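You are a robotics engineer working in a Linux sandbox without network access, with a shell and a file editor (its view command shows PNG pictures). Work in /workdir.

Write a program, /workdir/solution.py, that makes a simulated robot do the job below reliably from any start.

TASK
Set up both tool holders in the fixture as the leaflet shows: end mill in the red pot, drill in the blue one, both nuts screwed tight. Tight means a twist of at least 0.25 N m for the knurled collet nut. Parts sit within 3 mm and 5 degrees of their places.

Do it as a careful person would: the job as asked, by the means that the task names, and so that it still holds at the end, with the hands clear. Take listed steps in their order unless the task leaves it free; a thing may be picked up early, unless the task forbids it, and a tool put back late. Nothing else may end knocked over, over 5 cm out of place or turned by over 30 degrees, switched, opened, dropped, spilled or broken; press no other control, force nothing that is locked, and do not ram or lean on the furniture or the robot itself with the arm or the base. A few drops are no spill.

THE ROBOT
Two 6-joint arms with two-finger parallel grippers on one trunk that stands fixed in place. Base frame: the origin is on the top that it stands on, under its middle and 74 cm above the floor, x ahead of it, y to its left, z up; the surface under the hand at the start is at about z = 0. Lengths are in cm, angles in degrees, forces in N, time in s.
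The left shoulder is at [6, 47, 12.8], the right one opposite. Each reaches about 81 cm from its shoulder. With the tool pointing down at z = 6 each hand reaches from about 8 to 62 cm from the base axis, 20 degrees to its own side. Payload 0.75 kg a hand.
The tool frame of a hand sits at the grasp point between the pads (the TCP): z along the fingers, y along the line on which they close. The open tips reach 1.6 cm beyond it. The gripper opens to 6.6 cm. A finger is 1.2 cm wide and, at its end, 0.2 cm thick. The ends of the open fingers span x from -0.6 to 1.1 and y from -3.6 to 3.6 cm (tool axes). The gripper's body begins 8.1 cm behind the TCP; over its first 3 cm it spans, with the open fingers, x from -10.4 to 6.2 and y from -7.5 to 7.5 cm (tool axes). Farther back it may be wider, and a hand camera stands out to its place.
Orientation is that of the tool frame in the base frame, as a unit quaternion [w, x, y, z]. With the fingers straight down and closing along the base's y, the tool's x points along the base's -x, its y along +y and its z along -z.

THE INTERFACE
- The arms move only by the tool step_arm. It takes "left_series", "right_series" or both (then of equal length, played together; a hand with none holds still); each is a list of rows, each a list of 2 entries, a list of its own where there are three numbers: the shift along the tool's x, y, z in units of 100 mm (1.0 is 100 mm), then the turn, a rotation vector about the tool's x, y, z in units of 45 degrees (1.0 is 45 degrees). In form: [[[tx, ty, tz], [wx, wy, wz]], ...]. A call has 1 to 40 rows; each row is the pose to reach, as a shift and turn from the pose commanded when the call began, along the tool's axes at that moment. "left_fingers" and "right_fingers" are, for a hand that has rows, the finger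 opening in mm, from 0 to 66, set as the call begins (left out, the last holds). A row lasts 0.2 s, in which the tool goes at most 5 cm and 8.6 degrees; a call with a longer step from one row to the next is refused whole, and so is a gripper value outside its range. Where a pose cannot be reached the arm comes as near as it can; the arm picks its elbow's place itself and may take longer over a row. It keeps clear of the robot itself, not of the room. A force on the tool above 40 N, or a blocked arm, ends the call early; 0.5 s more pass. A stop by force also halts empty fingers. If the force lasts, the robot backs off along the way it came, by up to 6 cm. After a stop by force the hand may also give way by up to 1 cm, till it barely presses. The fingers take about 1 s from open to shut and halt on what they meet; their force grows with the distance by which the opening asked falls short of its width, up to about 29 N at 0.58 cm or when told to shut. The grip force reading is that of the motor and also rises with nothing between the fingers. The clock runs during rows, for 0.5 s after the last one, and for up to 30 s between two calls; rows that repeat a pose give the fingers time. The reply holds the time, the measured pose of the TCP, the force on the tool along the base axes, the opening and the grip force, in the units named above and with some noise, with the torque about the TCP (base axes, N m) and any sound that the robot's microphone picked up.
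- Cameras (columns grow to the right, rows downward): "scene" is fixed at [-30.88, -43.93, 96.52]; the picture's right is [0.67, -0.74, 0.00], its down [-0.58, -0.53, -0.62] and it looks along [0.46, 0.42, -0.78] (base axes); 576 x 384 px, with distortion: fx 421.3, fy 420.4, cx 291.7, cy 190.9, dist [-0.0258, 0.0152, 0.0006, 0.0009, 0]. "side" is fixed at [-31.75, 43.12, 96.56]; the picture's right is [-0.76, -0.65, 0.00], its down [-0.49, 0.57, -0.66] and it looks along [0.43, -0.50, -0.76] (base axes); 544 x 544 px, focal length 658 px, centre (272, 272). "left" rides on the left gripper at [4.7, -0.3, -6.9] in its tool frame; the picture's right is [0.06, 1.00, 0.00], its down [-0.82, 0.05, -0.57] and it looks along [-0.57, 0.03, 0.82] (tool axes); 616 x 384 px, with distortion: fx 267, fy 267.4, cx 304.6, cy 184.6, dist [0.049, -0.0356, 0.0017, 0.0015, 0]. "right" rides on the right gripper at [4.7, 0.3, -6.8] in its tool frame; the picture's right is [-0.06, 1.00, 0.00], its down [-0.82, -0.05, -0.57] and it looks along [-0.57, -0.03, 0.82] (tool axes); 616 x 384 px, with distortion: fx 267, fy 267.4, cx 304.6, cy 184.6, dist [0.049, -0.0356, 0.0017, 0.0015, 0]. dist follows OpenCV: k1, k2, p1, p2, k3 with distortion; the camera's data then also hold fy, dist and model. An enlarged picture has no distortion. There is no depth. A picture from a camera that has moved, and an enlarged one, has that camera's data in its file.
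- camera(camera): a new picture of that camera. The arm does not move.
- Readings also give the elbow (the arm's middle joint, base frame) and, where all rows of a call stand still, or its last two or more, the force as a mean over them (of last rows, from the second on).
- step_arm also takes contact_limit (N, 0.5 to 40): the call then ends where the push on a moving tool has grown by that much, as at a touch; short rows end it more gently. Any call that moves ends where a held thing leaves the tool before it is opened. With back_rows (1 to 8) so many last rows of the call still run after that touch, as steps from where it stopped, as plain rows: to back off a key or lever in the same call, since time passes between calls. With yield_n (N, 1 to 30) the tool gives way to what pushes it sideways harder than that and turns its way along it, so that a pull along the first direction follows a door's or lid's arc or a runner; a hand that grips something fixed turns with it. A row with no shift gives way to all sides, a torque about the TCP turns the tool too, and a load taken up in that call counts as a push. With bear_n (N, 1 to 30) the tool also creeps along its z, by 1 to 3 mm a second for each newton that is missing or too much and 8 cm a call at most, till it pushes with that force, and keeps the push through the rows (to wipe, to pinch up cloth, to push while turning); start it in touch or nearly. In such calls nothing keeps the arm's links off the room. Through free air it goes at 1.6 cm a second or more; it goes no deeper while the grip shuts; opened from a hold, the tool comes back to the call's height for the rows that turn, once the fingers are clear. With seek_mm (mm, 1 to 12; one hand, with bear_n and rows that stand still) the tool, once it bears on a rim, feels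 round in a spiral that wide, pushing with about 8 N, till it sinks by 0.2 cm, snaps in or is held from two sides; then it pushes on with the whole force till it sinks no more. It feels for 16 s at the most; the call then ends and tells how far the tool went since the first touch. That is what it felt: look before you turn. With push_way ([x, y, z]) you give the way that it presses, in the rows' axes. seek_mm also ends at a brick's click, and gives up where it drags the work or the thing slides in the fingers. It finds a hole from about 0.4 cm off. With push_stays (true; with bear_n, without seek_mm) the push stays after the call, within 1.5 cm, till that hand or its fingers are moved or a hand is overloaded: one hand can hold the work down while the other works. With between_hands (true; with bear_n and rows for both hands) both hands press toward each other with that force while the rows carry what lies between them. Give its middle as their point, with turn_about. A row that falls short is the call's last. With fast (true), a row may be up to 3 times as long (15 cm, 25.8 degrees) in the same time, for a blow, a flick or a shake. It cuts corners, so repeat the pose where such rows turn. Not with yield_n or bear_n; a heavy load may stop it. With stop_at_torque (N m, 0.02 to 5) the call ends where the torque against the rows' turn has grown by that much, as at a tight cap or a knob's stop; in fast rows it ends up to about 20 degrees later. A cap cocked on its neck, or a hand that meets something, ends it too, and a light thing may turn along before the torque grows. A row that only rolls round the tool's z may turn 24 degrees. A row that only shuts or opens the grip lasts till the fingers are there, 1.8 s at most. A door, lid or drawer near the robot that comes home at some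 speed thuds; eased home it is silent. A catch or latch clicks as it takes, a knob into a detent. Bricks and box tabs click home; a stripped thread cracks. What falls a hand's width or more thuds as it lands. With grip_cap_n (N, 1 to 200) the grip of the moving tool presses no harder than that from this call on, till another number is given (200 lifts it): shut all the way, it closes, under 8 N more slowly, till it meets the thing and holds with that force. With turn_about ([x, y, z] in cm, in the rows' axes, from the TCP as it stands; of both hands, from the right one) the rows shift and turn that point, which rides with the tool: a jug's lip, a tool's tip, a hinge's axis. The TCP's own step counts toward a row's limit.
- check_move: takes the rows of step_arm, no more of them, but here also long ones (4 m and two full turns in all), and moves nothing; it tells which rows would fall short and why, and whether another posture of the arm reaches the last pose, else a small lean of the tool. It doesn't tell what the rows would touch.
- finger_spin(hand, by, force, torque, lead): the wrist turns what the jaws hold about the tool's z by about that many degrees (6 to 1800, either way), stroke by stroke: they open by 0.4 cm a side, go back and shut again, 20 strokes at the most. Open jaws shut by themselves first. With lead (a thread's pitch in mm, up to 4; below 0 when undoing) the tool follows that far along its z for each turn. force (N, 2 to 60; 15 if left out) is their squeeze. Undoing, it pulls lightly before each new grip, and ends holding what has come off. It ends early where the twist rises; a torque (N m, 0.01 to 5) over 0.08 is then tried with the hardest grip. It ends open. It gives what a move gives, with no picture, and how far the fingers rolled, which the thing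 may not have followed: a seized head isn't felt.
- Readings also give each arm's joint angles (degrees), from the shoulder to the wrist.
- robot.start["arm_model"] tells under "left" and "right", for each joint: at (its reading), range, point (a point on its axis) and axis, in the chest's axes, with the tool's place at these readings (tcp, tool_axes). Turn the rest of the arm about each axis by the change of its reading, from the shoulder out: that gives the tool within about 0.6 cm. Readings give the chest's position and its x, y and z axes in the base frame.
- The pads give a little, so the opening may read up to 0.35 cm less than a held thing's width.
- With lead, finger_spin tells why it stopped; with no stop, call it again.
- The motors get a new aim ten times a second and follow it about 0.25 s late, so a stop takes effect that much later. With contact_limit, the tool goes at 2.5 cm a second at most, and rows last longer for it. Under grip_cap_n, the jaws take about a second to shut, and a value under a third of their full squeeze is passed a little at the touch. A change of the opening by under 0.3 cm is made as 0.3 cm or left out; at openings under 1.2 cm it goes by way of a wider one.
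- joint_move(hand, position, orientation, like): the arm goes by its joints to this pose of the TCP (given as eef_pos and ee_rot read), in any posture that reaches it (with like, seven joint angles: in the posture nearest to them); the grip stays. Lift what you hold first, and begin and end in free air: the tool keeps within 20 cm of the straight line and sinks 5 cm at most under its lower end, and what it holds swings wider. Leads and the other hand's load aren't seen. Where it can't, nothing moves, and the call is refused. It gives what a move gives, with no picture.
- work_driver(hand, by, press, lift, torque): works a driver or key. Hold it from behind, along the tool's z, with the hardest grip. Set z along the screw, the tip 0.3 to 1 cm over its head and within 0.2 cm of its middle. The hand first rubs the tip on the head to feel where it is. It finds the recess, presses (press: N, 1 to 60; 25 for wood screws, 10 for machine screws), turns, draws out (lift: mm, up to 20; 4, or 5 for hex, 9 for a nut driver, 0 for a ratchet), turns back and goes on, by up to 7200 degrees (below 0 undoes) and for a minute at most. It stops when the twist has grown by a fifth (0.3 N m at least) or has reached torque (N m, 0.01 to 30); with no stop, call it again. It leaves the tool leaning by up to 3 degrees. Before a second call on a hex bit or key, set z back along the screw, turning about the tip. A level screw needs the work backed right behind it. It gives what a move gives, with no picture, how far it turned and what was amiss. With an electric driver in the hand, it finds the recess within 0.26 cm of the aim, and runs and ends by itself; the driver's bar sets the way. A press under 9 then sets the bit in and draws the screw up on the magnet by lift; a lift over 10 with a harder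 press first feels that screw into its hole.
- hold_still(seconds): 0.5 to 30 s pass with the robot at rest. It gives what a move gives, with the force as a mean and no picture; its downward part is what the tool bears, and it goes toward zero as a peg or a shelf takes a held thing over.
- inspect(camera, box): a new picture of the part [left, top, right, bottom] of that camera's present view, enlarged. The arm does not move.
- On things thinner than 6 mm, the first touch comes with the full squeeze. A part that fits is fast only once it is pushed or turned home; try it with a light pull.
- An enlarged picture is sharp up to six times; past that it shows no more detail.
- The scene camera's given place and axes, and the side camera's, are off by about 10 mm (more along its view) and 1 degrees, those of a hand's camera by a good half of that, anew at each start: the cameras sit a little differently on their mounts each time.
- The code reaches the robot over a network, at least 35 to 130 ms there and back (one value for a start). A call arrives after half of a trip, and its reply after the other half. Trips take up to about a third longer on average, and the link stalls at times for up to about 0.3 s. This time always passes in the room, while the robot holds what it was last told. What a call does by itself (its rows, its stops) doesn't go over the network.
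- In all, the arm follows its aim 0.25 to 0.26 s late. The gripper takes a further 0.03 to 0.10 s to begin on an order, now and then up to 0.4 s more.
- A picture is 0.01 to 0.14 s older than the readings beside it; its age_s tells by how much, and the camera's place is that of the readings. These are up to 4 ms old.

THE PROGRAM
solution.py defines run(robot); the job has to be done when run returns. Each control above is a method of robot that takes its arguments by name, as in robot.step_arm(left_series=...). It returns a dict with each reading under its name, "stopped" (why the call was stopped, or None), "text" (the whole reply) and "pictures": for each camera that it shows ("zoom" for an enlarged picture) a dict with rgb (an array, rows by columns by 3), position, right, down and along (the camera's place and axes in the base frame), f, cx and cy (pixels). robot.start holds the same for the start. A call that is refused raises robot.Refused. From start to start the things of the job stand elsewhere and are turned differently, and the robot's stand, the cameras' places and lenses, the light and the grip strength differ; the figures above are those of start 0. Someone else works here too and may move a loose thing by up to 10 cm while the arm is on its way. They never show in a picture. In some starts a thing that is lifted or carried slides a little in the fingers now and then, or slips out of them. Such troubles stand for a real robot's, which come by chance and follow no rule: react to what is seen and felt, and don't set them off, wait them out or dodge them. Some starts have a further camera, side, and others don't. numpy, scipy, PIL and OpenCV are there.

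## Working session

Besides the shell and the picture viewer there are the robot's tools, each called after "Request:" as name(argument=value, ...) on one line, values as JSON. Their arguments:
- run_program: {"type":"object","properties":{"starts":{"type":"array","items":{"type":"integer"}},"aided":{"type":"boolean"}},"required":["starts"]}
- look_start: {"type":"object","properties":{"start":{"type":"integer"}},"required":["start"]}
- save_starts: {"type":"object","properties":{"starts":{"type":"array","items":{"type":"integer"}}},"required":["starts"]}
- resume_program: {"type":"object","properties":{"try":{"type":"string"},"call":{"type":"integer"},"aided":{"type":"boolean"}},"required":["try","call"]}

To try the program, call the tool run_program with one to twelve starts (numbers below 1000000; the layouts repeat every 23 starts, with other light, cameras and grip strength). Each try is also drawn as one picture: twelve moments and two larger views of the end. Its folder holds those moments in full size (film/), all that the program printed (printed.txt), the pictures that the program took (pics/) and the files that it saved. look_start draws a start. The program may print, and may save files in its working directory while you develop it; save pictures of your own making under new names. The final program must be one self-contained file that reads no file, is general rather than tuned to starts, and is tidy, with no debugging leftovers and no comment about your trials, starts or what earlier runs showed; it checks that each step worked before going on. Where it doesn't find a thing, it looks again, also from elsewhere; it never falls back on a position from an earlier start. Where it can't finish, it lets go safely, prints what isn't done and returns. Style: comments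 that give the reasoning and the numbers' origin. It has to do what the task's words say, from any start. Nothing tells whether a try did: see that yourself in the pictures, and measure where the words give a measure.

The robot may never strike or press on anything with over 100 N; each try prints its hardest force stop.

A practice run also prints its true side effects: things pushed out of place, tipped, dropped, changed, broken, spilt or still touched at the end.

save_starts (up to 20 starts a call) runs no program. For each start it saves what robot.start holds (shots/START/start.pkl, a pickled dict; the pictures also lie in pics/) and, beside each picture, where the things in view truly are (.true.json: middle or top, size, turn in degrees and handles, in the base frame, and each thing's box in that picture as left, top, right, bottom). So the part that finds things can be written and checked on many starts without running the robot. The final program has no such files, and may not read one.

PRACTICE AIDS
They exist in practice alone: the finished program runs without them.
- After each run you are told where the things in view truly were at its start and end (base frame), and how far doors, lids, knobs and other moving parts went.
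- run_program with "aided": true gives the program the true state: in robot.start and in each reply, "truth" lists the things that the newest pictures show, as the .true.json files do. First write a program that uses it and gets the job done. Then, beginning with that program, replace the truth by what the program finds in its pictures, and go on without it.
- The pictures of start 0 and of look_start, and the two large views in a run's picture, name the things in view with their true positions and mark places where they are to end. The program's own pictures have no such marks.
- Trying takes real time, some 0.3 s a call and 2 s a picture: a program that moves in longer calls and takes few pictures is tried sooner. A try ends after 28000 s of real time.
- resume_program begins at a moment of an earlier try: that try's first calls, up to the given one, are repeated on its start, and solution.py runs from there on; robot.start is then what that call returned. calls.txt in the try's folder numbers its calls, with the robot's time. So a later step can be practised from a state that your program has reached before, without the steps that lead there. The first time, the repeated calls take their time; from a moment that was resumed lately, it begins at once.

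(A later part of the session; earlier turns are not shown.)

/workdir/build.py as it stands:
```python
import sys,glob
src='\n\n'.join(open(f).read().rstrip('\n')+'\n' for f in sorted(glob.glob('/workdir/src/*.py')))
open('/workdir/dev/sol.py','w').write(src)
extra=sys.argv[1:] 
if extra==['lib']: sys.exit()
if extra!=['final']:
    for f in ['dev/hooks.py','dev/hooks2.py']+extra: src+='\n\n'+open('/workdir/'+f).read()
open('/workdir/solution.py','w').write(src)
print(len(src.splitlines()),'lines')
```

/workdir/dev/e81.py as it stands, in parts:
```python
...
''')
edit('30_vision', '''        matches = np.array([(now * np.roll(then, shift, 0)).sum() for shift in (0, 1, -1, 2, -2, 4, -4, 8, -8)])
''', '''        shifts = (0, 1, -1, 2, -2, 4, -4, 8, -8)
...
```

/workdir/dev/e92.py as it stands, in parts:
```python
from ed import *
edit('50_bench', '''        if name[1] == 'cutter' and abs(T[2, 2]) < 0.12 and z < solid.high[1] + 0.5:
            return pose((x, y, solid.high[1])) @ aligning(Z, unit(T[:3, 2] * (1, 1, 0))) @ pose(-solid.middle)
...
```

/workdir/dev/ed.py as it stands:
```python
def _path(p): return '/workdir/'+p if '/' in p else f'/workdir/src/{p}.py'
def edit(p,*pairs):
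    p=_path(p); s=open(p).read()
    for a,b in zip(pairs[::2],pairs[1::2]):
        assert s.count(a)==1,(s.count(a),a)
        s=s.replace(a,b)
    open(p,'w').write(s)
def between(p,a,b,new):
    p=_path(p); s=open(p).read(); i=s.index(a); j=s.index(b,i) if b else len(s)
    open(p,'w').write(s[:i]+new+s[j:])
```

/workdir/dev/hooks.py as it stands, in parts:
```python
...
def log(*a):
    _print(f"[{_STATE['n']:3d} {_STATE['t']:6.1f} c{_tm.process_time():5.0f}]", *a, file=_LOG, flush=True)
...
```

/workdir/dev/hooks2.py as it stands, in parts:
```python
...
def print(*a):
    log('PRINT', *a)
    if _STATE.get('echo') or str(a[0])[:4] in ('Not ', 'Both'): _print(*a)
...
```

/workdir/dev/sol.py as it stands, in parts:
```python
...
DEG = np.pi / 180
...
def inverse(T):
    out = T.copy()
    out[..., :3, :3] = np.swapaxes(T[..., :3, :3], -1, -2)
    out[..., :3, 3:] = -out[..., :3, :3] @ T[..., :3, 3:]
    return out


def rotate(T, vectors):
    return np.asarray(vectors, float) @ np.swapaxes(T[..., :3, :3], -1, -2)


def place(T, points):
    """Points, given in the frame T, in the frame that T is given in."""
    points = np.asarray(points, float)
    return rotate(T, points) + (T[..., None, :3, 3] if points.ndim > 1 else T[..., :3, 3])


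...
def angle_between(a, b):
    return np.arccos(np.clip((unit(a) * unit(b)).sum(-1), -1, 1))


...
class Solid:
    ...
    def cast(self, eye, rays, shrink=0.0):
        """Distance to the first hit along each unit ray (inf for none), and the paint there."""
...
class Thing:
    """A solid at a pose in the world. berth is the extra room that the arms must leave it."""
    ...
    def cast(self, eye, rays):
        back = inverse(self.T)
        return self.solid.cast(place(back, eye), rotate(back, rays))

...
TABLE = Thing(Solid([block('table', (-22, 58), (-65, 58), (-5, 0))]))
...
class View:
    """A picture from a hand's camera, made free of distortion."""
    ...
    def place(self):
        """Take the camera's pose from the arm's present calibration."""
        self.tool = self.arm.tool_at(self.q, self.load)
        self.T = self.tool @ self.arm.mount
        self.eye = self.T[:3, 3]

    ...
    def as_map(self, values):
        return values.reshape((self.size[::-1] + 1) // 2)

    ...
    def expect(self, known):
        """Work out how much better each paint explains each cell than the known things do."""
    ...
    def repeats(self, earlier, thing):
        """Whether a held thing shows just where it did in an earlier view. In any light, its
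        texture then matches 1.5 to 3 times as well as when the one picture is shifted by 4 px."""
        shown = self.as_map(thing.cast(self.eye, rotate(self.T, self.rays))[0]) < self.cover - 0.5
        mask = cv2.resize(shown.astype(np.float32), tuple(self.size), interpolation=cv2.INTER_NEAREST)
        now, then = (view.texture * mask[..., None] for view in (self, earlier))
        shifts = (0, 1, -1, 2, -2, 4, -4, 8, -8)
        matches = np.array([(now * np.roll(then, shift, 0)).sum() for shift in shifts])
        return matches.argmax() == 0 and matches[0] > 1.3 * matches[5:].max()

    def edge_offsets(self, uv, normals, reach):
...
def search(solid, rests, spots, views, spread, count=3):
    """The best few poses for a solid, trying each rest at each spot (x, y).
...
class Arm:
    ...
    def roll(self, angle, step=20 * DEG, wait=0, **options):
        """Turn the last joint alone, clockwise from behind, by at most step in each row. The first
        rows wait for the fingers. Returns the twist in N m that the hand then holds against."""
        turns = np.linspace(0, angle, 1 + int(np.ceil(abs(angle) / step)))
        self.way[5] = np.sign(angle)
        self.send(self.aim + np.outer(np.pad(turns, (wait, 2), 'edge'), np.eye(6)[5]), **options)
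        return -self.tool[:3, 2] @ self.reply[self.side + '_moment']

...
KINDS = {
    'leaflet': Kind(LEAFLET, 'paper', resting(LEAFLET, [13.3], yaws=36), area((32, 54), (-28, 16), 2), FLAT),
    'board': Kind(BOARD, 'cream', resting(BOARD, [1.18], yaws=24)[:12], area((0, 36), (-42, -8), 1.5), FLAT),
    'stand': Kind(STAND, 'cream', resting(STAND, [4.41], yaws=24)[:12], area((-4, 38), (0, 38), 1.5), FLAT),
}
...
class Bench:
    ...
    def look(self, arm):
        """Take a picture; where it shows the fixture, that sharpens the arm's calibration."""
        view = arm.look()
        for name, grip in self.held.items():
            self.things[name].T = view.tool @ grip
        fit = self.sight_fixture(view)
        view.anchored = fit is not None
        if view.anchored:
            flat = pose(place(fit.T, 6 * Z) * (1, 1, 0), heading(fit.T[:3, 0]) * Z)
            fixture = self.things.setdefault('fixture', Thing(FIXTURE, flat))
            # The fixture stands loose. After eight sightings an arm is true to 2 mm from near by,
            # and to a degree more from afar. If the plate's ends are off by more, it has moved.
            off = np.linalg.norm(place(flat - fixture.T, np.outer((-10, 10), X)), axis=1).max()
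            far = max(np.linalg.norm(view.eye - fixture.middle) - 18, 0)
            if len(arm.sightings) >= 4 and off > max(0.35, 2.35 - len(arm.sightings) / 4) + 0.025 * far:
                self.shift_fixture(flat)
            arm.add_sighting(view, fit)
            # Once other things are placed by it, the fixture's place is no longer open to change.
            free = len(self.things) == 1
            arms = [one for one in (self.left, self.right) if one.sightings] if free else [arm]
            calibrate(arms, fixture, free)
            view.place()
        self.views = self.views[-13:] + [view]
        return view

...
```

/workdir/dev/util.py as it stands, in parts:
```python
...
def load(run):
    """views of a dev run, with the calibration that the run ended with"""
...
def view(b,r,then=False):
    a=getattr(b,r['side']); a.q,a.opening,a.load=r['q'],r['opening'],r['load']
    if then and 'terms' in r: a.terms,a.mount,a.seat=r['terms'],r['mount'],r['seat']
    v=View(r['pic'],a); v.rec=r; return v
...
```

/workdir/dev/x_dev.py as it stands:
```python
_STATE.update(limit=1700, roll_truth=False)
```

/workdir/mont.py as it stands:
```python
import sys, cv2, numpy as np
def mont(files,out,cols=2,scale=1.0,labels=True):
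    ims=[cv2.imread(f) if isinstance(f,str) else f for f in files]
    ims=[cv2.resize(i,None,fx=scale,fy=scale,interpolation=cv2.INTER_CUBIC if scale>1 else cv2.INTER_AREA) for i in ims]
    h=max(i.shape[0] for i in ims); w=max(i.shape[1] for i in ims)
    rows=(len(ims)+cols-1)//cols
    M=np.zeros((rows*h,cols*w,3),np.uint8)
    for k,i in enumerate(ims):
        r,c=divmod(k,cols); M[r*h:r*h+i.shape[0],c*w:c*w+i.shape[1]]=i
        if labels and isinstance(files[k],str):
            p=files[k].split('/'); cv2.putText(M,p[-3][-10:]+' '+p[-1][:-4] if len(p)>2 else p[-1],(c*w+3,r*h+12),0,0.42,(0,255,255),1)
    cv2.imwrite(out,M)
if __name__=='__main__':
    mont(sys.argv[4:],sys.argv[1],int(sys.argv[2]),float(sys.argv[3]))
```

```bash
cd /workdir/dev; cat > t82.py <<'E'
# statistics of View.repeats: successive in-hand views (same grasp), and all pairs of one run/arm/part kind
from util import *
import re
out=[]
for run in sys.argv[2:]:
    b,R=load(run); k=None; M=[]; g=0
    for l in open(f'/workdir/runs/{run}/log.txt'):
        m=re.search(r'\] look (\d+)',l)
        if m: k=int(m.group(1))
        if re.search(r'\] confirm',l): g+=1
        m=re.search(r'\] measure .*tilt ([\d.]+) alike (\d)(\*?) w \S+ ?(?:TRUE d \[([^\]]*)\] tilt (\d+))?',l)
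        if m and R['views'][k].get('held'):
            r=R['views'][k]; (n,grip),=r['held'].items(); v=view(b,r,True)
            M.append(dict(k=k,g=g,n=n,grip=grip,v=v,T=r['after'][n],star=m.group(3),alike=int(m.group(2)),terr=None if m.group(5) is None else abs(float(m.group(1))-float(m.group(5)))))
    for j,B in enumerate(M):
        for i,A in enumerate(M[:j]):
            if A['n'][1]!=B['n'][1] or A['v'].arm is not B['v'].arm or (A['n'][1]=='cutter' and A['n']!=B['n']): continue
            s=B['v']; thing=Thing(KINDS[A['n']].solid,s.T@inverse(A['v'].T)@A['T'])
            same=A['g']==B['g']
            dT=inverse(thing.T)@B['T']; ang=angle_between(dT[:3,2],Z)/DEG; d=np.linalg.norm(thing.middle-place(B['T'],thing.solid.middle))
            if not same and ang<3 and d<0.3: continue
            if same and not A['star']: continue
            s.expect([TABLE])
            shown = s.as_map(thing.cast(s.eye, rotate(s.T, s.rays))[0]) < s.cover - 0.5
            mask = cv2.resize(shown.astype(np.float32), tuple(s.size), interpolation=cv2.INTER_NEAREST)
            now, then = (v.texture * mask[..., None] for v in (s, A['v']))
            mt = np.array([(now * np.roll(then, sh, 0)).sum() for sh in (0, 1, -1, 2, -2, 4, -4, 8, -8)])
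            rep=mt.argmax() == 0 and mt[0] > 1.3 * mt[5:].max()
            out.append(dict(run=run,a=A['k'],b=B['k'],part=A['n'][1],same=same,ang=ang,d=d,rep=rep,rho=mt[0]/np.sqrt((now**2).sum()*(then**2).sum()+1e-9),ratio=mt[0]/mt[5:].max(),terr=B['terr']))
pickle.dump(out,open(sys.argv[1],'wb'))
E
cd ../runs; L=$(ls -d 031_* 033_* 034_* 042_* 043_* 035_*); cd ../dev; A=$(echo $L | tr ' ' '\n' | awk 'NR%2'); B=$(echo $L | tr ' ' '\n' | awk 'NR%2==0'); time (python3 t82.py rep1.pkl $A & python3 t82.py rep2.pkl $B; wait)
python3 - <<'E'
import pickle,numpy as np
O=pickle.load(open('rep1.pkl','rb'))+pickle.load(open('rep2.pkl','rb'))
for p in ('holder','collet','cutter','nut'):
    S=[o for o in O if o['part']==p and o['same'] and o['rep']]
    print(p,'same-grasp repeats',len(S),'of',sum(o['part']==p and o['same'] for o in O),'rho pct',np.percentile([o['rho'] for o in S],[0,2,5,10,25,50,90]).round(2))
    for o in sorted(S,key=lambda o:o['rho'])[:4]: print('    ',o['run'],o['a'],o['b'],'rho %.2f ratio %.2f ang %.1f d %.2f'%(o['rho'],o['ratio'],o['ang'],o['d']),o['terr'])
    N=[o for o in O if o['part']==p and (o['ang']>3 or o['d']>0.3)]
    print('   changed',len(N),'rho pct',np.percentile([o['rho'] for o in N],[10,50,90,98,100]).round(2),'false repeats',[(round(o['rho'],2),round(o['ang']),round(o['d'],1)) for o in N if o['rep']][:12])
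E
```

```text
holder same-grasp repeats 326 of 405 rho pct [0.01 0.21 0.3  0.35 0.45 0.55 0.82]
     043_start141 25 26 rho 0.01 ratio -0.76 ang 0.0 d 0.01 51.5
     035_start56 12 14 rho 0.01 ratio 1.45 ang 42.4 d 2.27 33.400000000000006
     043_start141 25 30 rho 0.03 ratio -3.07 ang 53.1 d 1.75 4.0
     043_start141 25 28 rho 0.05 ratio 8.98 ang 59.5 d 2.08 0.5
   changed 823 rho pct [-0.03  0.05  0.19  0.34  0.88] false repeats [(np.float32(0.33), 3, np.float64(0.1)), (np.float32(0.36), 3, np.float64(0.1)), (np.float32(0.35), 3, np.float64(0.1)), (np.float32(0.24), 10, np.float64(0.9)), (np.float32(-0.02), 71, np.float64(4.3)), (np.float32(-0.01), 71, np.float64(4.3)), (np.float32(0.0), 120, np.float64(2.9)), (np.float32(0.09), 39, np.float64(3.2)), (np.float32(0.12), 20, np.float64(0.4)), (np.float32(0.06), 169, np.float64(3.6)), (np.float32(0.01), 169, np.float64(3.6)), (np.float32(0.12), 171, np.float64(3.4))]
collet same-grasp repeats 380 of 400 rho pct [0.32 0.42 0.47 0.49 0.55 0.62 0.81]
     043_start145 43 46 rho 0.32 ratio 3.16 ang 0.0 d 0.01 0.2
     033_start36 48 51 rho 0.34 ratio 2.87 ang 0.1 d 0.02 0.8
     033_start36 41 44 rho 0.35 ratio 4.97 ang 0.1 d 0.02 0.9
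     043_start145 36 39 rho 0.41 ratio 4.72 ang 0.1 d 0.01 0.7
   changed 457 rho pct [-0.    0.09  0.22  0.26  0.66] false repeats [(np.float32(0.06), 0, np.float64(0.4)), (np.float32(0.06), 0, np.float64(0.4)), (np.float32(0.14), 10, np.float64(0.5)), (np.float32(0.12), 9, np.float64(0.5)), (np.float32(0.12), 9, np.float64(0.5)), (np.float32(0.12), 10, np.float64(0.4)), (np.float32(0.09), 1, np.float64(0.3)), (np.float32(0.21), 9, np.float64(0.3)), (np.float32(0.21), 9, np.float64(0.2)), (np.float32(0.23), 9, np.float64(0.2)), (np.float32(0.26), 9, np.float64(0.2)), (np.float32(0.2), 9, np.float64(0.2))]
cutter same-grasp repeats 401 of 494 rho pct [0.36 0.4  0.44 0.47 0.52 0.6  0.8 ]
     034_start61 59 62 rho 0.36 ratio 1.66 ang 0.0 d 0.03 0.3
     033_start36 55 57 rho 0.38 ratio 1.95 ang 0.0 d 0.01 0.7
     033_start36 55 58 rho 0.38 ratio 2.07 ang 0.0 d 0.01 0.7
     033_start36 62 65 rho 0.39 ratio 2.53 ang 0.1 d 0.01 1.0
   changed 229 rho pct [0.01 0.19 0.52 0.71 0.83] false repeats [(np.float32(0.47), 8, np.float64(0.2)), (np.float32(0.51), 8, np.float64(0.2)), (np.float32(0.52), 8, np.float64(0.2)), (np.float32(0.44), 8, np.float64(0.2)), (np.float32(0.5), 3, np.float64(1.5)), (np.float32(0.5), 3, np.float64(1.5)), (np.float32(0.49), 3, np.float64(1.5)), (np.float32(0.41), 3, np.float64(1.5)), (np.float32(0.8), 2, np.float64(0.3)), (np.float32(0.83), 2, np.float64(0.3)), (np.float32(0.81), 2, np.float64(0.3)), (np.float32(0.65), 6, np.float64(0.6))]
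nut same-grasp repeats 381 of 420 rho pct [0.14 0.16 0.18 0.21 0.26 0.33 0.46]
     033_start36 70 73 rho 0.14 ratio 2.85 ang 0.0 d 0.00 0.5
     033_start36 80 83 rho 0.15 ratio 2.75 ang 0.4 d 0.01 0.2
     033_start25 89 95 rho 0.15 ratio 1.60 ang 0.8 d 0.01 0.4
     033_start36 80 82 rho 0.15 ratio 2.46 ang 0.4 d 0.01 0.2
   changed 176 rho pct [0.03 0.08 0.23 0.34 0.47] false repeats [(np.float32(0.14), 6, np.float64(0.1)), (np.float32(0.15), 6, np.float64(0.1)), (np.float32(0.11), 6, np.float64(0.1)), (np.float32(0.47), 8, np.float64(0.2)), (np.float32(0.43), 8, np.float64(0.2)), (np.float32(0.29), 8, np.float64(0.2)), (np.float32(0.25), 8, np.float64(0.2)), (np.float32(0.24), 9, np.float64(0.2)), (np.float32(0.23), 9, np.float64(0.2)), (np.float32(0.17), 9, np.float64(0.2)), (np.float32(0.16), 9, np.float64(0.2)), (np.float32(0.16), 9, np.float64(0.2))]
real	3m53.128s
user	7m36.636s
sys	0m3.238s
```

```bash
cd /workdir/dev; python3 - <<'E'
from ed import *
edit('30_vision', """        texture then matches 1.5 to 3 times as well as when the one picture is shifted by 4 px.\"\"\"
""", """        texture then correlates by 0.15 or more, and 1.5 to 3 times as well as when the one picture
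        is shifted by 4 px.\"\"\"
""", """        return matches.argmax() == 0 and matches[0] > 1.3 * matches[5:].max()
""", """        chance = max(0.15 * np.linalg.norm(now) * np.linalg.norm(then), 1.3 * matches[5:].max())
        return matches.argmax() == 0 and matches[0] > chance
""")
E
cd ..; python3 build.py dev/x_dev.py
```

```text
2636 lines
```

Request:
run_program(starts=[138,147,150,154,155,156], aided=true)

```text
start 138: the program ran to its end; ended at 884 s after 400 calls; force stops 0; side effects: none; picture: runs/044_start138/film.png
truly, at the start (base frame, cm): tightening fixture middle [18.3, -9.0, 5.0], turned 0.0 degrees; tool holder middle [20.2, 17.2, 2.3], turned -130.0 degrees; red collet middle [9.7, -24.7, 2.5], turned -82.0 degrees; end mill middle [22.6, -23.0, 4.9], turned -82.0 degrees; tool holder middle [20.3, 23.9, 1.9], turned -6.0 degrees; blue collet middle [10.6, -31.6, 2.5], turned -82.0 degrees; twist drill middle [23.5, -29.9, 4.9], turned -82.0 degrees; knurled collet nut middle [16.2, -23.8, 3.3], turned -82.0 degrees; knurled collet nut middle [17.2, -30.7, 3.3], turned -82.0 degrees; collet board middle [16.3, -27.3, 1.2], turned -82.0 degrees; tool set leaflet middle [44.6, -7.1, 13.3], turned -89.0 degrees
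truly, at the end (base frame, cm): tightening fixture middle [18.3, -9.0, 5.0], turned 0.0 degrees; tool holder middle [22.8, -9.0, 8.4], turned -1.0 degrees; red collet middle [13.8, -9.0, 14.3], turned -91.0 degrees; end mill middle [13.8, -9.0, 15.5], turned -42.0 degrees; tool holder middle [13.8, -9.0, 8.4], turned 179.0 degrees; blue collet middle [22.8, -9.0, 14.3], turned -93.0 degrees; twist drill middle [22.7, -9.0, 15.5], turned -60.0 degrees; knurled collet nut middle [13.8, -9.0, 15.0], turned -99.0 degrees; knurled collet nut middle [22.8, -9.0, 15.0], turned -73.0 degrees; collet board middle [16.3, -27.3, 1.2], turned -82.0 degrees; tool set leaflet middle [44.6, -7.1, 13.3], turned -89.0 degrees
Both tool holders are set up.

start 147: the program ran to its end; ended at 928 s after 413 calls; force stops 0; side effects: none; picture: runs/044_start147/film.png
truly, at the start (base frame, cm): tightening fixture middle [13.0, -4.0, 5.0], turned -90.0 degrees; tool holder middle [14.0, 12.9, 3.4], turned 156.0 degrees; red collet middle [6.5, -27.7, 1.7], turned -136.0 degrees; end mill middle [24.8, -23.6, 4.9], turned -97.0 degrees; tool holder middle [28.4, 35.6, 2.3], turned -94.0 degrees; blue collet middle [11.0, -29.0, 2.5], turned -97.0 degrees; twist drill middle [23.9, -30.6, 4.9], turned -97.0 degrees; knurled collet nut middle [18.4, -22.9, 3.3], turned -97.0 degrees; knurled collet nut middle [17.6, -29.8, 3.3], turned -97.0 degrees; tool set leaflet middle [41.5, -12.5, 13.3], turned -85.0 degrees; collet board middle [17.6, -26.3, 1.2], turned -97.0 degrees; taper stand middle [21.0, 16.4, 4.3], turned -89.0 degrees
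truly, at the end (base frame, cm): tightening fixture middle [13.0, -4.0, 5.0], turned -90.0 degrees; tool holder middle [13.0, -8.5, 8.4], turned -91.0 degrees; red collet middle [13.0, 0.5, 14.3], turned -150.0 degrees; end mill middle [13.0, 0.5, 15.5], turned -59.0 degrees; tool holder middle [13.0, 0.5, 8.4], turned -91.0 degrees; blue collet middle [13.0, -8.5, 14.3], turned -121.0 degrees; twist drill middle [13.0, -8.5, 15.5], turned -65.0 degrees; knurled collet nut middle [13.0, -8.5, 15.0], turned -97.0 degrees; knurled collet nut middle [13.0, 0.5, 15.0], turned -91.0 degrees; tool set leaflet middle [41.5, -12.5, 13.3], turned -85.0 degrees; collet board middle [17.6, -26.3, 1.2], turned -97.0 degrees; taper stand middle [21.0, 16.4, 4.3], turned -89.0 degrees
Both tool holders are set up.

start 150: the program ran to its end; ended at 967 s after 435 calls; force stops 0; side effects: none; picture: runs/044_start150/film.png
truly, at the start (base frame, cm): tightening fixture middle [13.0, -4.0, 5.0], turned -90.0 degrees; tool holder middle [8.6, 12.8, 3.4], turned 161.0 degrees; red collet middle [10.5, -22.1, 2.5], turned -108.0 degrees; end mill middle [22.9, -26.2, 4.9], turned -108.0 degrees; tool holder middle [18.6, 8.4, 2.1], turned 159.0 degrees; blue collet middle [8.3, -28.8, 2.5], turned -108.0 degrees; twist drill middle [20.7, -32.9, 4.9], turned -108.0 degrees; knurled collet nut middle [16.8, -24.2, 3.3], turned -108.0 degrees; knurled collet nut middle [14.6, -30.9, 3.3], turned -108.0 degrees; collet board middle [15.3, -27.4, 1.2], turned -108.0 degrees; tool set leaflet middle [40.1, -16.2, 13.3], turned -88.0 degrees
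truly, at the end (base frame, cm): tightening fixture middle [13.0, -4.0, 5.0], turned -90.0 degrees; tool holder middle [13.0, 0.5, 8.4], turned 89.0 degrees; red collet middle [13.0, 0.5, 14.3], turned -103.0 degrees; end mill middle [13.0, 0.5, 15.5], turned -79.0 degrees; tool holder middle [13.0, -8.5, 8.4], turned 89.0 degrees; blue collet middle [13.0, -8.5, 14.3], turned -87.0 degrees; twist drill middle [13.0, -8.5, 15.5], turned -82.0 degrees; knurled collet nut middle [13.0, 0.5, 15.0], turned -104.0 degrees; knurled collet nut middle [13.0, -8.5, 15.0], turned -81.0 degrees; tool set leaflet middle [40.1, -16.2, 13.3], turned -88.0 degrees; collet board middle [15.3, -27.4, 1.2], turned -108.0 degrees
Both tool holders are set up.

start 154: the program ran to its end; ended at 945 s after 411 calls; force stops 0; side effects: none; picture: runs/044_start154/film.png
truly, at the start (base frame, cm): tightening fixture middle [13.0, -4.0, 5.0], turned -90.0 degrees; tool holder middle [7.7, 26.8, 2.1], turned -169.0 degrees; red collet middle [6.8, -21.4, 2.5], turned -90.0 degrees; end mill middle [19.8, -21.3, 4.9], turned -90.0 degrees; tool holder middle [18.2, 5.9, 2.9], turned -143.0 degrees; blue collet middle [6.8, -28.4, 2.5], turned -90.0 degrees; twist drill middle [19.8, -28.3, 4.9], turned -90.0 degrees; knurled collet nut middle [13.4, -21.3, 3.3], turned -90.0 degrees; knurled collet nut middle [13.4, -28.3, 3.3], turned -90.0 degrees; tool set leaflet middle [41.5, -12.7, 13.3], turned -99.0 degrees; collet board middle [13.0, -24.8, 1.2], turned -90.0 degrees
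truly, at the end (base frame, cm): tightening fixture middle [13.0, -4.0, 5.0], turned -90.0 degrees; tool holder middle [13.0, 0.5, 8.4], turned -91.0 degrees; red collet middle [13.0, 0.5, 14.3], turned -88.0 degrees; end mill middle [13.0, 0.5, 15.5], turned -83.0 degrees; tool holder middle [13.0, -8.5, 8.4], turned -91.0 degrees; blue collet middle [13.0, -8.5, 14.3], turned -99.0 degrees; twist drill middle [13.0, -8.5, 15.5], turned -64.0 degrees; knurled collet nut middle [13.0, 0.5, 15.0], turned -107.0 degrees; knurled collet nut middle [13.0, -8.5, 15.0], turned -87.0 degrees; tool set leaflet middle [41.5, -12.7, 13.3], turned -99.0 degrees; collet board middle [13.0, -24.8, 1.2], turned -90.0 degrees
Both tool holders are set up.

start 155: the program ran to its end; ended at 903 s after 380 calls; force stops 0; side effects: none; picture: runs/044_start155/film.png
truly, at the start (base frame, cm): tightening fixture middle [13.0, -4.0, 5.0], turned -90.0 degrees; tool holder middle [0.4, 29.8, 2.1], turned -148.0 degrees; red collet middle [27.3, -32.9, 1.7], turned 156.0 degrees; end mill middle [18.8, -20.7, 4.9], turned -75.0 degrees; tool holder middle [27.9, 22.9, 2.1], turned -50.0 degrees; blue collet middle [8.1, -30.9, 2.5], turned -75.0 degrees; twist drill middle [20.6, -27.4, 4.9], turned -75.0 degrees; knurled collet nut middle [12.6, -22.4, 3.3], turned -75.0 degrees; knurled collet nut middle [14.5, -29.1, 3.3], turned -75.0 degrees; collet board middle [13.2, -25.9, 1.2], turned -75.0 degrees
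truly, at the end (base frame, cm): tightening fixture middle [13.0, -4.0, 5.0], turned -90.0 degrees; tool holder middle [13.0, -8.5, 8.4], turned -91.0 degrees; red collet middle [13.0, 0.5, 14.3], turned -154.0 degrees; end mill middle [13.0, 0.5, 15.5], turned -59.0 degrees; tool holder middle [13.0, 0.5, 8.4], turned 89.0 degrees; blue collet middle [13.0, -8.5, 14.3], turned -86.0 degrees; twist drill middle [13.0, -8.5, 15.5], turned -35.0 degrees; knurled collet nut middle [13.0, 0.5, 15.0], turned -40.0 degrees; knurled collet nut middle [13.0, -8.5, 15.0], turned -75.0 degrees; collet board middle [13.2, -25.9, 1.2], turned -75.0 degrees
Both tool holders are set up.

start 156: the program ran to its end; ended at 788 s after 342 calls; force stops 0; side effects: none; picture: runs/044_start156/film.png
truly, at the start (base frame, cm): tightening fixture middle [13.0, -4.0, 5.0], turned -90.0 degrees; tool holder middle [18.5, 20.7, 2.5], turned -95.0 degrees; red collet middle [12.5, -33.0, 1.7], turned -90.0 degrees; end mill middle [22.6, -20.8, 4.9], turned -94.0 degrees; tool holder middle [29.4, 5.6, 2.3], turned 36.0 degrees; blue collet middle [9.1, -26.9, 2.5], turned -94.0 degrees; twist drill middle [22.1, -27.8, 4.9], turned -94.0 degrees; knurled collet nut middle [16.2, -20.4, 3.3], turned -94.0 degrees; knurled collet nut middle [15.7, -27.3, 3.3], turned -94.0 degrees; tool set leaflet middle [44.5, -13.8, 13.3], turned -91.0 degrees; collet board middle [15.6, -23.8, 1.2], turned -94.0 degrees; taper stand middle [17.6, 15.1, 4.3], turned -79.0 degrees
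truly, at the end (base frame, cm): tightening fixture middle [13.0, -4.0, 5.0], turned -90.0 degrees; tool holder middle [13.0, -8.5, 8.4], turned 89.0 degrees; red collet middle [13.0, 0.4, 14.3], turned 89.0 degrees; end mill middle [13.0, 0.4, 15.5], turned -61.0 degrees; tool holder middle [13.0, 0.5, 8.4], turned -91.0 degrees; blue collet middle [13.0, -8.5, 14.3], turned -93.0 degrees; twist drill middle [12.9, -8.5, 15.5], turned -47.0 degrees; knurled collet nut middle [13.0, 0.5, 15.0], turned -67.0 degrees; knurled collet nut middle [13.0, -8.5, 15.0], turned -89.0 degrees; tool set leaflet middle [44.5, -13.8, 13.3], turned -91.0 degrees; collet board middle [15.6, -23.8, 1.2], turned -94.0 degrees
Both tool holders are set up.
```

```bash
cd /workdir; for s in 138 147 150 154 155 156; do echo == $s; grep -E "PRINT|!!|Trace|Error|shift_fix" runs/044_start$s/log.txt | grep -v "torque" | cut -c1-170; done; cat dev/tw2.py | head -30
```

```text
== 138
[205  444.4 c  105] shift_fixture [18.07 -9.31] 2.1 TRUE [(array([18.3, -9. ,  5. ]), 0, 0.0)]
[212  457.0 c  108] PRINT the end mill did not go in
[232  480.8 c  111] shift_fixture [17.98 -9.2 ] 0.4 TRUE [(array([18.3, -9. ,  5. ]), 0, 0.0)]
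[324  691.2 c  118] PRINT the nut for the blue pot holds 0.48 N m by the reading
[393  869.3 c  126] PRINT the nut for the red pot holds 0.52 N m by the reading
[400  884.3 c  128] PRINT Both tool holders are set up.
== 147
[215  494.1 c  122] PRINT the drill did not go in
[320  718.5 c  138] PRINT the nut for the blue pot holds 0.54 N m by the reading
[406  914.9 c  147] PRINT the nut for the red pot holds 0.52 N m by the reading
[413  928.3 c  149] PRINT Both tool holders are set up.
== 150
[ 83  220.3 c   67] PRINT the holder for the red pot is no longer where it was
[ 88  238.9 c   73] !! step_arm None ["left hand out of reach, approached as far as the arm can: row 7 (row 7: the arm would meet the robot's body; short by 0.7 cm and 0.
[ 89  240.3 c   74] PRINT the left arm was stopped (out of reach)
[334  737.0 c  134] PRINT the nut for the blue pot holds 0.49 N m by the reading
[428  949.4 c  143] PRINT the nut for the red pot holds 0.50 N m by the reading
[435  966.6 c  145] PRINT Both tool holders are set up.
== 154
[319  703.8 c  122] PRINT the nut for the blue pot holds 0.51 N m by the reading
[404  923.0 c  131] PRINT the nut for the red pot holds 0.50 N m by the reading
[411  944.7 c  133] PRINT Both tool holders are set up.
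== 155
[300  708.0 c  150] PRINT the nut for the blue pot holds 0.50 N m by the reading
[373  888.9 c  158] PRINT the nut for the red pot holds 0.49 N m by the reading
[380  902.6 c  160] PRINT Both tool holders are set up.
== 156
[263  594.3 c  112] PRINT the nut for the blue pot holds 0.51 N m by the reading
[335  772.4 c  120] PRINT the nut for the red pot holds 0.49 N m by the reading
[342  788.1 c  122] PRINT Both tool holders are set up.
import re,sys,glob,numpy as np
for f in sorted(glob.glob('/workdir/runs/02[5-9]*/log.txt')+glob.glob('/workdir/runs/03*/log.txt')):
    tw=[];w=[];o=[];sq=[]
    for l in open(f):
        m=re.search(r'fingers \[0\] -> (\S+) (\S+)',l)
        if m and 2.2<float(m.group(1))<2.7: sq.append(float(m.group(2)))
        m=re.search(r'roll 1 twist (\S+) lag (\S+) .* w (\S+) (\S+)',l)
        if m: tw.append(float(m.group(1))); w.append(float(m.group(4)))
        elif tw and ' go ' not in l and 'roll' not in l:
            o.append('n %d F %.0f best %.2f'%(len(tw),w[0],np.convolve([0,0]+tw,np.ones(3)/3,'valid').max())); tw=[];w=[]
    print(f.split('/')[3],'collet squeeze',sq[:1],' | '.join(o))
```

```bash
cd /workdir; awk '$2>=198 && $2<=236 || $1 ~ /^\[(19[8-9]|2[0-3][0-9])$/' runs/044_start138/log.txt | grep -v -E "nudge|  go " | cut -c1-190 | head -60
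```

```text
[199  434.0 c  103] look 56 right tcp [ 12.53 -11.1   26.16] q [ 96.  -2.  92. -30.  91.  66.] anch True (0.89, 65, 0.02)
[199  434.0 c  103] inspect ('blue', 'cutter') True [ 0.15  0.29 11.69] tilt 4.1 yaw -4 (0.72, 116, 0.18) ag 0.23 TRUE foot 11.4 off 0.3 tilt 0 yaw -59 fix [18.3, -9.0] 0.0
[199  434.0 c  103] CHECKPOINT red_cutter call 199
[199  434.0 c  105] choose ('red', 'cutter') True right (3.5, 1.2, 0.8) open 3.2 foot [0.35 0.   4.3 ] slant 0.0 side 0.0
[201  438.7 c  105] look 57 right tcp [ 22.72 -23.03  12.16] q [ 53.  -8. 120.   4.  69.  15.] anch True (0.91, 113, 0.04)
[201  438.7 c  105] confirm True [ 22.41 -23.03   0.85] tilt 0.1 (0.79, 136, 0.09) TRUE d [ 0.19  0.03 -0.1 ] tilt 0
[202  441.4 c  105] settle 0.07 miss [-0.01 -0.06 -0.11] n 0
[203  442.6 c  105] fingers [0] -> 1.1 33.1 z 5.23
[205  444.4 c  105] shift_fixture [18.07 -9.31] 2.1 TRUE [(array([18.3, -9. ,  5. ]), 0, 0.0)]
[205  444.4 c  105] look 58 right tcp [ 22.68 -22.76   8.07] q [ 54.  -5. 125.   4.  60.  15.] anch True (0.83, 76, 0.27)
[205  444.4 c  106] measure foot [ 0.5  -0.01  4.37] slant 0.9 side 0.2 | [ 22.34 -23.08   3.69] tilt 0.6 alike 1* w 1.1 TRUE d [ 0.24  0.14 -0.04] tilt 0
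[207  449.0 c  106] look 59 right tcp [13.61 -8.87 22.22] q [77.  5. 85.  4. 90. -1.] anch True (0.81, 252, 0.19)
[207  449.0 c  107] measure foot [ 0.51 -0.01  4.36] slant 0.9 side 0.3 | [13.54 -9.28 17.85] tilt 0.3 alike 2* w 1.1 TRUE d [ 0.37  0.2  -0.2 ] tilt 1
[207  449.0 c  107] settle 0.19 miss [ 0.03 -0.19 -0.  ] n 0
[208  452.4 c  107] lower 1.35 short 0.05 tcp [13.47 -8.89 20.92] F [0.0, 0.5, 2.8]
[209  452.4 c  107] look 60 right tcp [13.47 -8.96 20.77] q [77.  5. 88.  5. 87. -2.] anch True (0.83, 259, 0.17)
[209  452.4 c  108] measure foot [ 0.51 -0.01  4.36] slant 0.9 side 0.3 | [13.38 -9.39 16.41] tilt 0.2 alike 2 w 1.1 TRUE d [ 0.3   0.19 -0.16] tilt 1
[211  454.8 c  108] settle 0.03 miss [-0.03 -0.01  0.18] n 2
[212  457.0 c  108] lower 1.62 short 0.88 tcp [13.67 -8.71 19.94] F [0.5, 9.1, 19.5]
[212  457.0 c  108] PRINT the end mill did not go in
[213  457.9 c  108] fingers [0] -> 1.1 32.7 z 19.93
[215  460.3 c  108] look 61 right tcp [13.72 -8.79 22.78] q [77.  4. 85.  4. 90. -1.] anch True (0.83, 227, 0.16)
[215  460.3 c  108] measure foot [ 0.96 -0.01  3.91] slant 12.3 side 0.4 | [13.65 -9.6  18.84] tilt 10.2 alike 1* w 1.1 TRUE d [ 0.32  0.07 -0.02] tilt 8
[217  463.0 c  109] look 62 right tcp [13.61 -9.49 21.5 ] q [76. -3. 97.  6. 75. -3.] anch True (0.86, 133, 0.17)
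[217  463.0 c  110] measure foot [ 0.99 -0.    3.82] slant 12.0 side 0.4 | [13.56 -9.66 17.56] tilt 0.2 alike 2* w 1.1 TRUE d [ 0.33  0.16 -0.11] tilt 1
[217  463.0 c  110] settle 0.19 miss [0.02 0.19 0.24] n 0
[218  466.7 c  110] lower 1.06 short 0.11 tcp [13.68 -9.48 20.55] F [0.4, -0.2, 3.6]
[219  466.7 c  110] look 63 right tcp [13.7  -9.48 20.5 ] q [76. -3. 99.  6. 73. -3.] anch True (0.87, 144, 0.15)
[219  466.7 c  110] measure foot [ 0.99 -0.    3.82] slant 12.0 side 0.4 | [13.66 -9.65 16.56] tilt 0.1 alike 2 w 1.1 TRUE d [ 0.34  0.15 -0.11] tilt 2
[229  477.4 c  110] settle 0.13 miss [-0.08 -0.09  0.79] n 10
[230  479.2 c  110] lower 1.07 short 0.14 tcp [13.65 -9.19 18.78] F [0.5, 0.2, 1.5]
[231  480.8 c  111] lower 1.04 short 0.05 tcp [13.64 -9.15 17.79] F [-0.6, -0.2, 4.8]
[232  480.8 c  111] shift_fixture [17.98 -9.2 ] 0.4 TRUE [(array([18.3, -9. ,  5. ]), 0, 0.0)]
[232  480.8 c  111] look 64 right tcp [13.66 -9.16 17.75] q [ 76.  -2. 102.   7.  68.  -4.] anch True (0.88, 151, 0.14)
[232  480.8 c  111] measure foot [ 0.99 -0.    3.81] slant 11.9 side 0.4 | [13.56 -9.32 13.81] tilt 0.8 alike 2 w 1.1 TRUE d [ 0.28  0.14 -0.06] tilt 2
[233  482.5 c  111] fingers [1.5] -> 1.54 0.5 z 17.77
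[234  483.6 c  111] fingers [2.2] -> 2.22 0.1 z 17.75
[237  487.9 c  111] look 65 right tcp [ 13.74 -15.07  28.17] q [ 70. -14.  96.  12.  86. -13.] anch True (0.85, 253, 0.04)
[239  490.9 c  112] look 66 right tcp [ 23.88 -17.97  29.43] q [ 38.   3.  81.  39. 109. -67.] anch True (0.82, 176, 0.03)
[239  490.9 c  112] inspect ('red', 'cutter') True [-0.    0.15 11.71] tilt 1.9 yaw -5 (0.79, 116, 0.17) ag 0.34 TRUE foot 11.3 off 0.4 tilt 0 yaw -41 fix [18.3, -9.0] 0.0
[239  490.9 c  112] CHECKPOINT blue_nut call 239
[239  490.9 c  114] choose ('blue', 'nut') True right (1.4, 4.12, 0.9) open 6.1 foot [0.35 0.   2.1 ] slant 0.0 side 0.0
```

```bash
cd /workdir; for f in runs/0{28,29,31,33,34,35,36,42,43,44}_start*/log.txt; do grep -A1 -H "shift_fixture" $f | grep -v '^--' | sed 's/runs.//; s/.log.txt//' | cut -c1-175; done | head -60
```

```text
033_start32:[ 64  230.7 c   96] shift_fixture [13.23 -3.93] -91.1 TRUE [(array([13., -4.,  5.]), 0, -90.0)]
033_start32-[ 64  230.7 c   96] look 25 left tcp [13.54 -8.16 11.  ] q [-63.  44.  70. -71.  82. -70.] anch True (0.73, 90, 0.22)
043_start141:[ 99  296.3 c   90] shift_fixture [13.43 -4.42] -92.4 TRUE [(array([13.3, -4.4,  5. ]), 0, -92.0)]
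043_start141-[ 99  296.3 c   90] look 31 right tcp [12.84  0.53 22.56] q [ 82.  26.  54.   2. 100. -38.] anch True (0.79, 167, 0.15)
044_start138:[205  444.4 c  105] shift_fixture [18.07 -9.31] 2.1 TRUE [(array([18.3, -9. ,  5. ]), 0, 0.0)]
044_start138-[205  444.4 c  105] look 58 right tcp [ 22.68 -22.76   8.07] q [ 54.  -5. 125.   4.  60.  15.] anch True (0.83, 76, 0.27)
044_start138:[232  480.8 c  111] shift_fixture [17.98 -9.2 ] 0.4 TRUE [(array([18.3, -9. ,  5. ]), 0, 0.0)]
044_start138-[232  480.8 c  111] look 64 right tcp [13.66 -9.16 17.75] q [ 76.  -2. 102.   7.  68.  -4.] anch True (0.88, 151, 0.14)
```

```bash
cd /workdir/dev; python3 - <<'E'
from ed import *
edit('50_bench', """            # The fixture stands loose. After eight sightings an arm is true to 2 mm from near by,
            # and to a degree more from afar. If the plate's ends are off by more, it has moved.
""", """            # The fixture stands loose. After eight sightings an arm is true to 2 mm from near by,
            # and to a degree more from afar; with under 150 edge points, the fit itself is coarser.
            # If the plate's ends are off by more than all that explains, it has moved.
""", """            if len(arm.sightings) >= 4 and off > max(0.35, 2.35 - len(arm.sightings) / 4) + 0.025 * far:
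""", """            explained = max(0.35, 2.35 - len(arm.sightings) / 4, 55 / fit.count) + 0.025 * far
            if len(arm.sightings) >= 4 and off > explained:
""")
E
cd ..; cat src/00_head.py src/10_geom.py src/25_shapes.py
```

```text
"""Set up two tool holders in the tightening fixture, in the order of the leaflet.

Lengths are in cm and angles in radians unless a name or comment says otherwise. A pose is a
4x4 matrix. The world frame is the robot's base frame, with the table top at z = 0.
"""
from collections import namedtuple
from contextlib import suppress
from copy import copy
from functools import cached_property, lru_cache
from itertools import product

import cv2
import numpy as np
from scipy.spatial import ConvexHull
from scipy.spatial.transform import Rotation

DEG = np.pi / 180
X, Y, Z = np.eye(3)
RNG = np.random.default_rng(0)
# ---------------------------------------------------------------------------------------------
# Poses. All of these take stacks of arguments as well as single ones.
# ---------------------------------------------------------------------------------------------

def unit(v):
    return v / (np.linalg.norm(v, axis=-1, keepdims=True) + 1e-12)


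def pose(shift=(0, 0, 0), turn=(0, 0, 0)):
    """The pose with this origin and this rotation vector."""
    shift, turn = np.broadcast_arrays(np.asarray(shift, float), np.asarray(turn, float))
    T = np.zeros(shift.shape[:-1] + (4, 4))
    R = Rotation.from_rotvec(turn.reshape(-1, 3).copy()).as_matrix()
    T[..., :3, :3] = R.reshape(shift.shape + (3,))
    T[..., :3, 3] = shift
    T[..., 3, 3] = 1
    return T


def spin(axis, angle):
    return pose(turn=np.multiply.outer(angle, axis))


def twist(x):
    """The pose for six numbers: a shift and a rotation vector."""
    return pose(x[..., :3], x[..., 3:])


def untwist(T):
    turn = Rotation.from_matrix(T[..., :3, :3].reshape(-1, 3, 3)).as_rotvec()
    return np.concatenate([T[..., :3, 3], turn.reshape(T.shape[:-2] + (3,))], -1)


def inverse(T):
    out = T.copy()
    out[..., :3, :3] = np.swapaxes(T[..., :3, :3], -1, -2)
    out[..., :3, 3:] = -out[..., :3, :3] @ T[..., :3, 3:]
    return out


def rotate(T, vectors):
    return np.asarray(vectors, float) @ np.swapaxes(T[..., :3, :3], -1, -2)


def place(T, points):
    """Points, given in the frame T, in the frame that T is given in."""
    points = np.asarray(points, float)
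    return rotate(T, points) + (T[..., None, :3, 3] if points.ndim > 1 else T[..., :3, 3])


def about(point, turn):
    return pose(point) @ turn @ pose(-point)


def aligning(a, b):
    """The smallest turn that takes direction a to direction b."""
    axis = np.cross(a, b)
    return pose(turn=unit(axis) * np.arctan2(np.linalg.norm(axis), a @ b))


def angle_between(a, b):
    return np.arccos(np.clip((unit(a) * unit(b)).sum(-1), -1, 1))


def heading(v):
    return np.arctan2(v[..., 1], v[..., 0])


def wrap(angle, period=2 * np.pi):
    return (angle + period / 2) % period - period / 2


def grid(*axes):
    return np.stack(np.meshgrid(*axes, indexing='ij'), -1).reshape(-1, len(axes))
# ---------------------------------------------------------------------------------------------
# The things of the job. Sizes were measured by fitting these solids to close-up pictures.
# A turned part has its z along its axis, with z = 0 at the end that goes down.
# ---------------------------------------------------------------------------------------------

POT_X = {'red': -4.5, 'blue': 4.5}


def make_fixture():
    """A plate with a label, and two pots, each with a coloured band and two keys along x."""
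    pieces = [block('black', (-9.98, 9.98), (-5.5, 5.5), (0.34, 1.47)),
              block('paper', (-3.23, 3.23), (-5.07, -3.73), (1.466, 1.474))]
    for colour, x in POT_X.items():
        pieces += [Drum('mirror', (1.47, 3.1), (5.45, 3.1), x),
                   Drum(colour, (5.45, 3.1), (8.25, 3.1), x, rims=(False, True)),
                   Drum('steel', (8.25, 3.1), (8.95, 3.1), x, rims=(False, True)),
                   mouth('bore', 8.95, 1.6, x=x)]
        pieces += [block('black', (x + s * 1.8, x + s * 2.85), (-0.71, 0.71), (8.95, 9.9))
                   for s in (1, -1)]
    return Solid(pieces, 0.6)


def make_holder():
    """Pull stud, 7:24 taper, grooved flange with two slots along x, and threaded nose."""
    pieces = lathe('black', [(0, 0.22), (0.33, 0.55), (0.55, 0.55), (0.75, 0.35), (1.86, 0.35),
                             (1.86, 0.74), (2.4, 0.74)])
    pieces += [Drum('steel', (2.4, 0.88), (7.23, 1.6)),
               Drum('black', (7.23, 1.6), (9.21, 1.6), rims=(False, False))]
    for cut in ((0, 1, 0, 0.8), (0, -1, 0, 0.8)):
        pieces += [Drum('black', (7.23, 2.3), (8.0, 2.3), cut=cut),
                   Drum('black', (8.0, 1.95), (8.71, 1.95), cut=cut, rims=(False, False)),
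                   Drum('black', (8.71, 2.3), (9.21, 2.3), cut=cut)]
    pieces += lathe('steel', [(9.21, 1.6), (11.45, 1.6), (12.9, 1.58)])
    return Solid(pieces + [mouth('bore', 12.9, 1.28)], 0.3)


def make_collet(colour, hole):
    """An 8 degree cone, a coloured band and a chamfered face."""
    return Solid([Drum('mirror', (0, 0.95), (2.24, 1.26), rims=(True, False)),
                  Drum(colour, (2.24, 1.265), (3.16, 1.265)),
                  Drum('steel', (3.16, 1.26), (3.4, 1.0), rims=(False, True)),
                  mouth('bore', 3.4, hole + 0.12), mouth('bore', 0, hole)], 0.15)


def make_cutter(paint, radius, length):
    """A plain shank and coated flutes, whose notched end has no clean rim."""
    return Solid([Drum('mirror', (0, radius), (4.3, radius)),
                  Drum(paint, (4.3, radius), (length, radius), rims=(False, False))], 0.06)


def make_nut():
    return Solid(lathe('black', [(0, 2.06), (1.93, 2.06), (2.4, 1.8)])
                 + [mouth('bore', 2.4, 0.956), mouth('bore', 0, 1.6)], 0.2)


def make_stand():
    pieces = [block('cream', (-4.52, 4.52), (-8.54, 8.54), (0.2, 1.17))]
    for y in (4.22, -4.22):
        pieces += [Drum('cream', (1.17, 2.3), (8.62, 2.3), y=y), mouth('bore', 8.62, 1.64, y=y)]
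    return Solid(pieces, 0.6)


def make_board():
    return Solid([block('cream', (-6.76, 6.76), (-9.51, 9.51), (0.3, 2.05))], 0.6)


def make_leaflet():
    """A card that faces -y and leans on a prop, with a foot between them."""
    def sheet(*ends):
        return Hull('paper', [(x, y + d, z) for x in (-21.1, 21.1) for y, z in ends for d in (0, 0.2)])

    return Solid([sheet((-9.3, 0), (5.4, 26.6)), sheet((10.8, 0), (0.5, 17.4)),
                  block('other', (-21.1, 21.1), (-9.1, 10.8), (0, 0.2))], 1.5)


FIXTURE, HOLDER, NUT = make_fixture(), make_holder(), make_nut()
STAND, BOARD, LEAFLET = make_stand(), make_board(), make_leaflet()
COLLETS = {'red': make_collet('red', 0.6), 'blue': make_collet('blue', 0.4)}
CUTTERS = {'red': make_cutter('violet', 0.6, 8.3), 'blue': make_cutter('gold', 0.4, 8.2)}

# Where the board holds each kind of part. Its two ends look alike, so both are listed.
BOARD_PLACES = {'collet': grid((-3.5, 3.5), (-6.2, 6.2), (0.8,)), 'nut': grid((-3.5, 3.5), (0,), (2.08,)),
                'cutter': grid((-3.5, 3.5), (-6.8, 6.8), (0.8,))}

TABLE = Thing(Solid([block('table', (-22, 58), (-65, 58), (-5, 0))]))
# What is fixed, as seen by the fixed cameras and rounded outward. First the robot's own parts,
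# which it refuses to come near: the mast's foot, pole and head, and each arm's plate, box and foot.
TRUNK = [Thing(Solid(lathe('other', [(0, 4.7), (5, 4.7), (5, 4.2), (11, 3.2)])), berth=0.9),
         Thing(Solid([Hull('other', np.vstack([grid((-3.2, 1.8), (-2.3, 2.3), (9,)),
                                               grid((-19, -13), (-3, 3), (57,))]))]), berth=1.1),
         Thing(Solid([block('other', (-20, -1), (-9, 9), (58, 78))]))]
TRUNK += [Thing(Solid(pieces), pose((6, y, 0)), berth) for y in (47, -47) for pieces, berth in (
    ([Drum('other', (0, 10.3), (1, 10.3))], 0.0),
    ([block('other', (-21, -6), (-5.5, 5.5), (0, 5.5))], 2.0),
    (lathe('other', [(1, 9), (9, 9), (14, 3)]), 1.5))]
# Then the wall at the left, the wall ahead, and the lamp on the left wall.
ROOM = TRUNK + [Thing(Solid([block('other', (-60, 70), (56.5, 70), (0, 100))])),
                Thing(Solid([block('other', (56.5, 70), (-100, 70), (0, 100))])),
                Thing(Solid([block('other', (-14, 0), (50, 58), (40, 100))]))]


def finger_corners(back):
    """Cross-section of the +y finger, that far behind its tip, for a shut gripper."""
    xs, ys = (-0.1 - 0.364 * back, 0.9 + 0.196 * back), (0.101 * back, 0.169 + 0.445 * back)
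    return grid(xs, ys, (1.6 - back,))


def make_fingers(opening):
    corners = np.vstack([finger_corners(0), finger_corners(8)]) + (0, opening / 2, 0)
    flare = grid((-1, 2.3), (0.6, 5.5), (-3.6, -6)) + (0, opening / 2, 0)
    return Solid([Hull('black', c * (1, s, 1)) for s in (1, -1) for c in (corners, flare)])


class FingerEdges:
    """The finger edges that the hand's camera sees sharply, for finding where the camera sits."""
    middle = np.zeros(3)

    def __init__(self, opening):
        tip = finger_corners(0)
        lines = [(tip[0], tip[2]), (tip[0], finger_corners(5)[0]), (tip[3], finger_corners(2.5)[3])]
        self.rows = np.vstack([line_points(*((np.array(ends) + (0, opening / 2, 0)) * (1, s, 1)), 0.15)
                               for ends in lines for s in (1, -1)])

    def outline(self, eye):
        return self.rows
```

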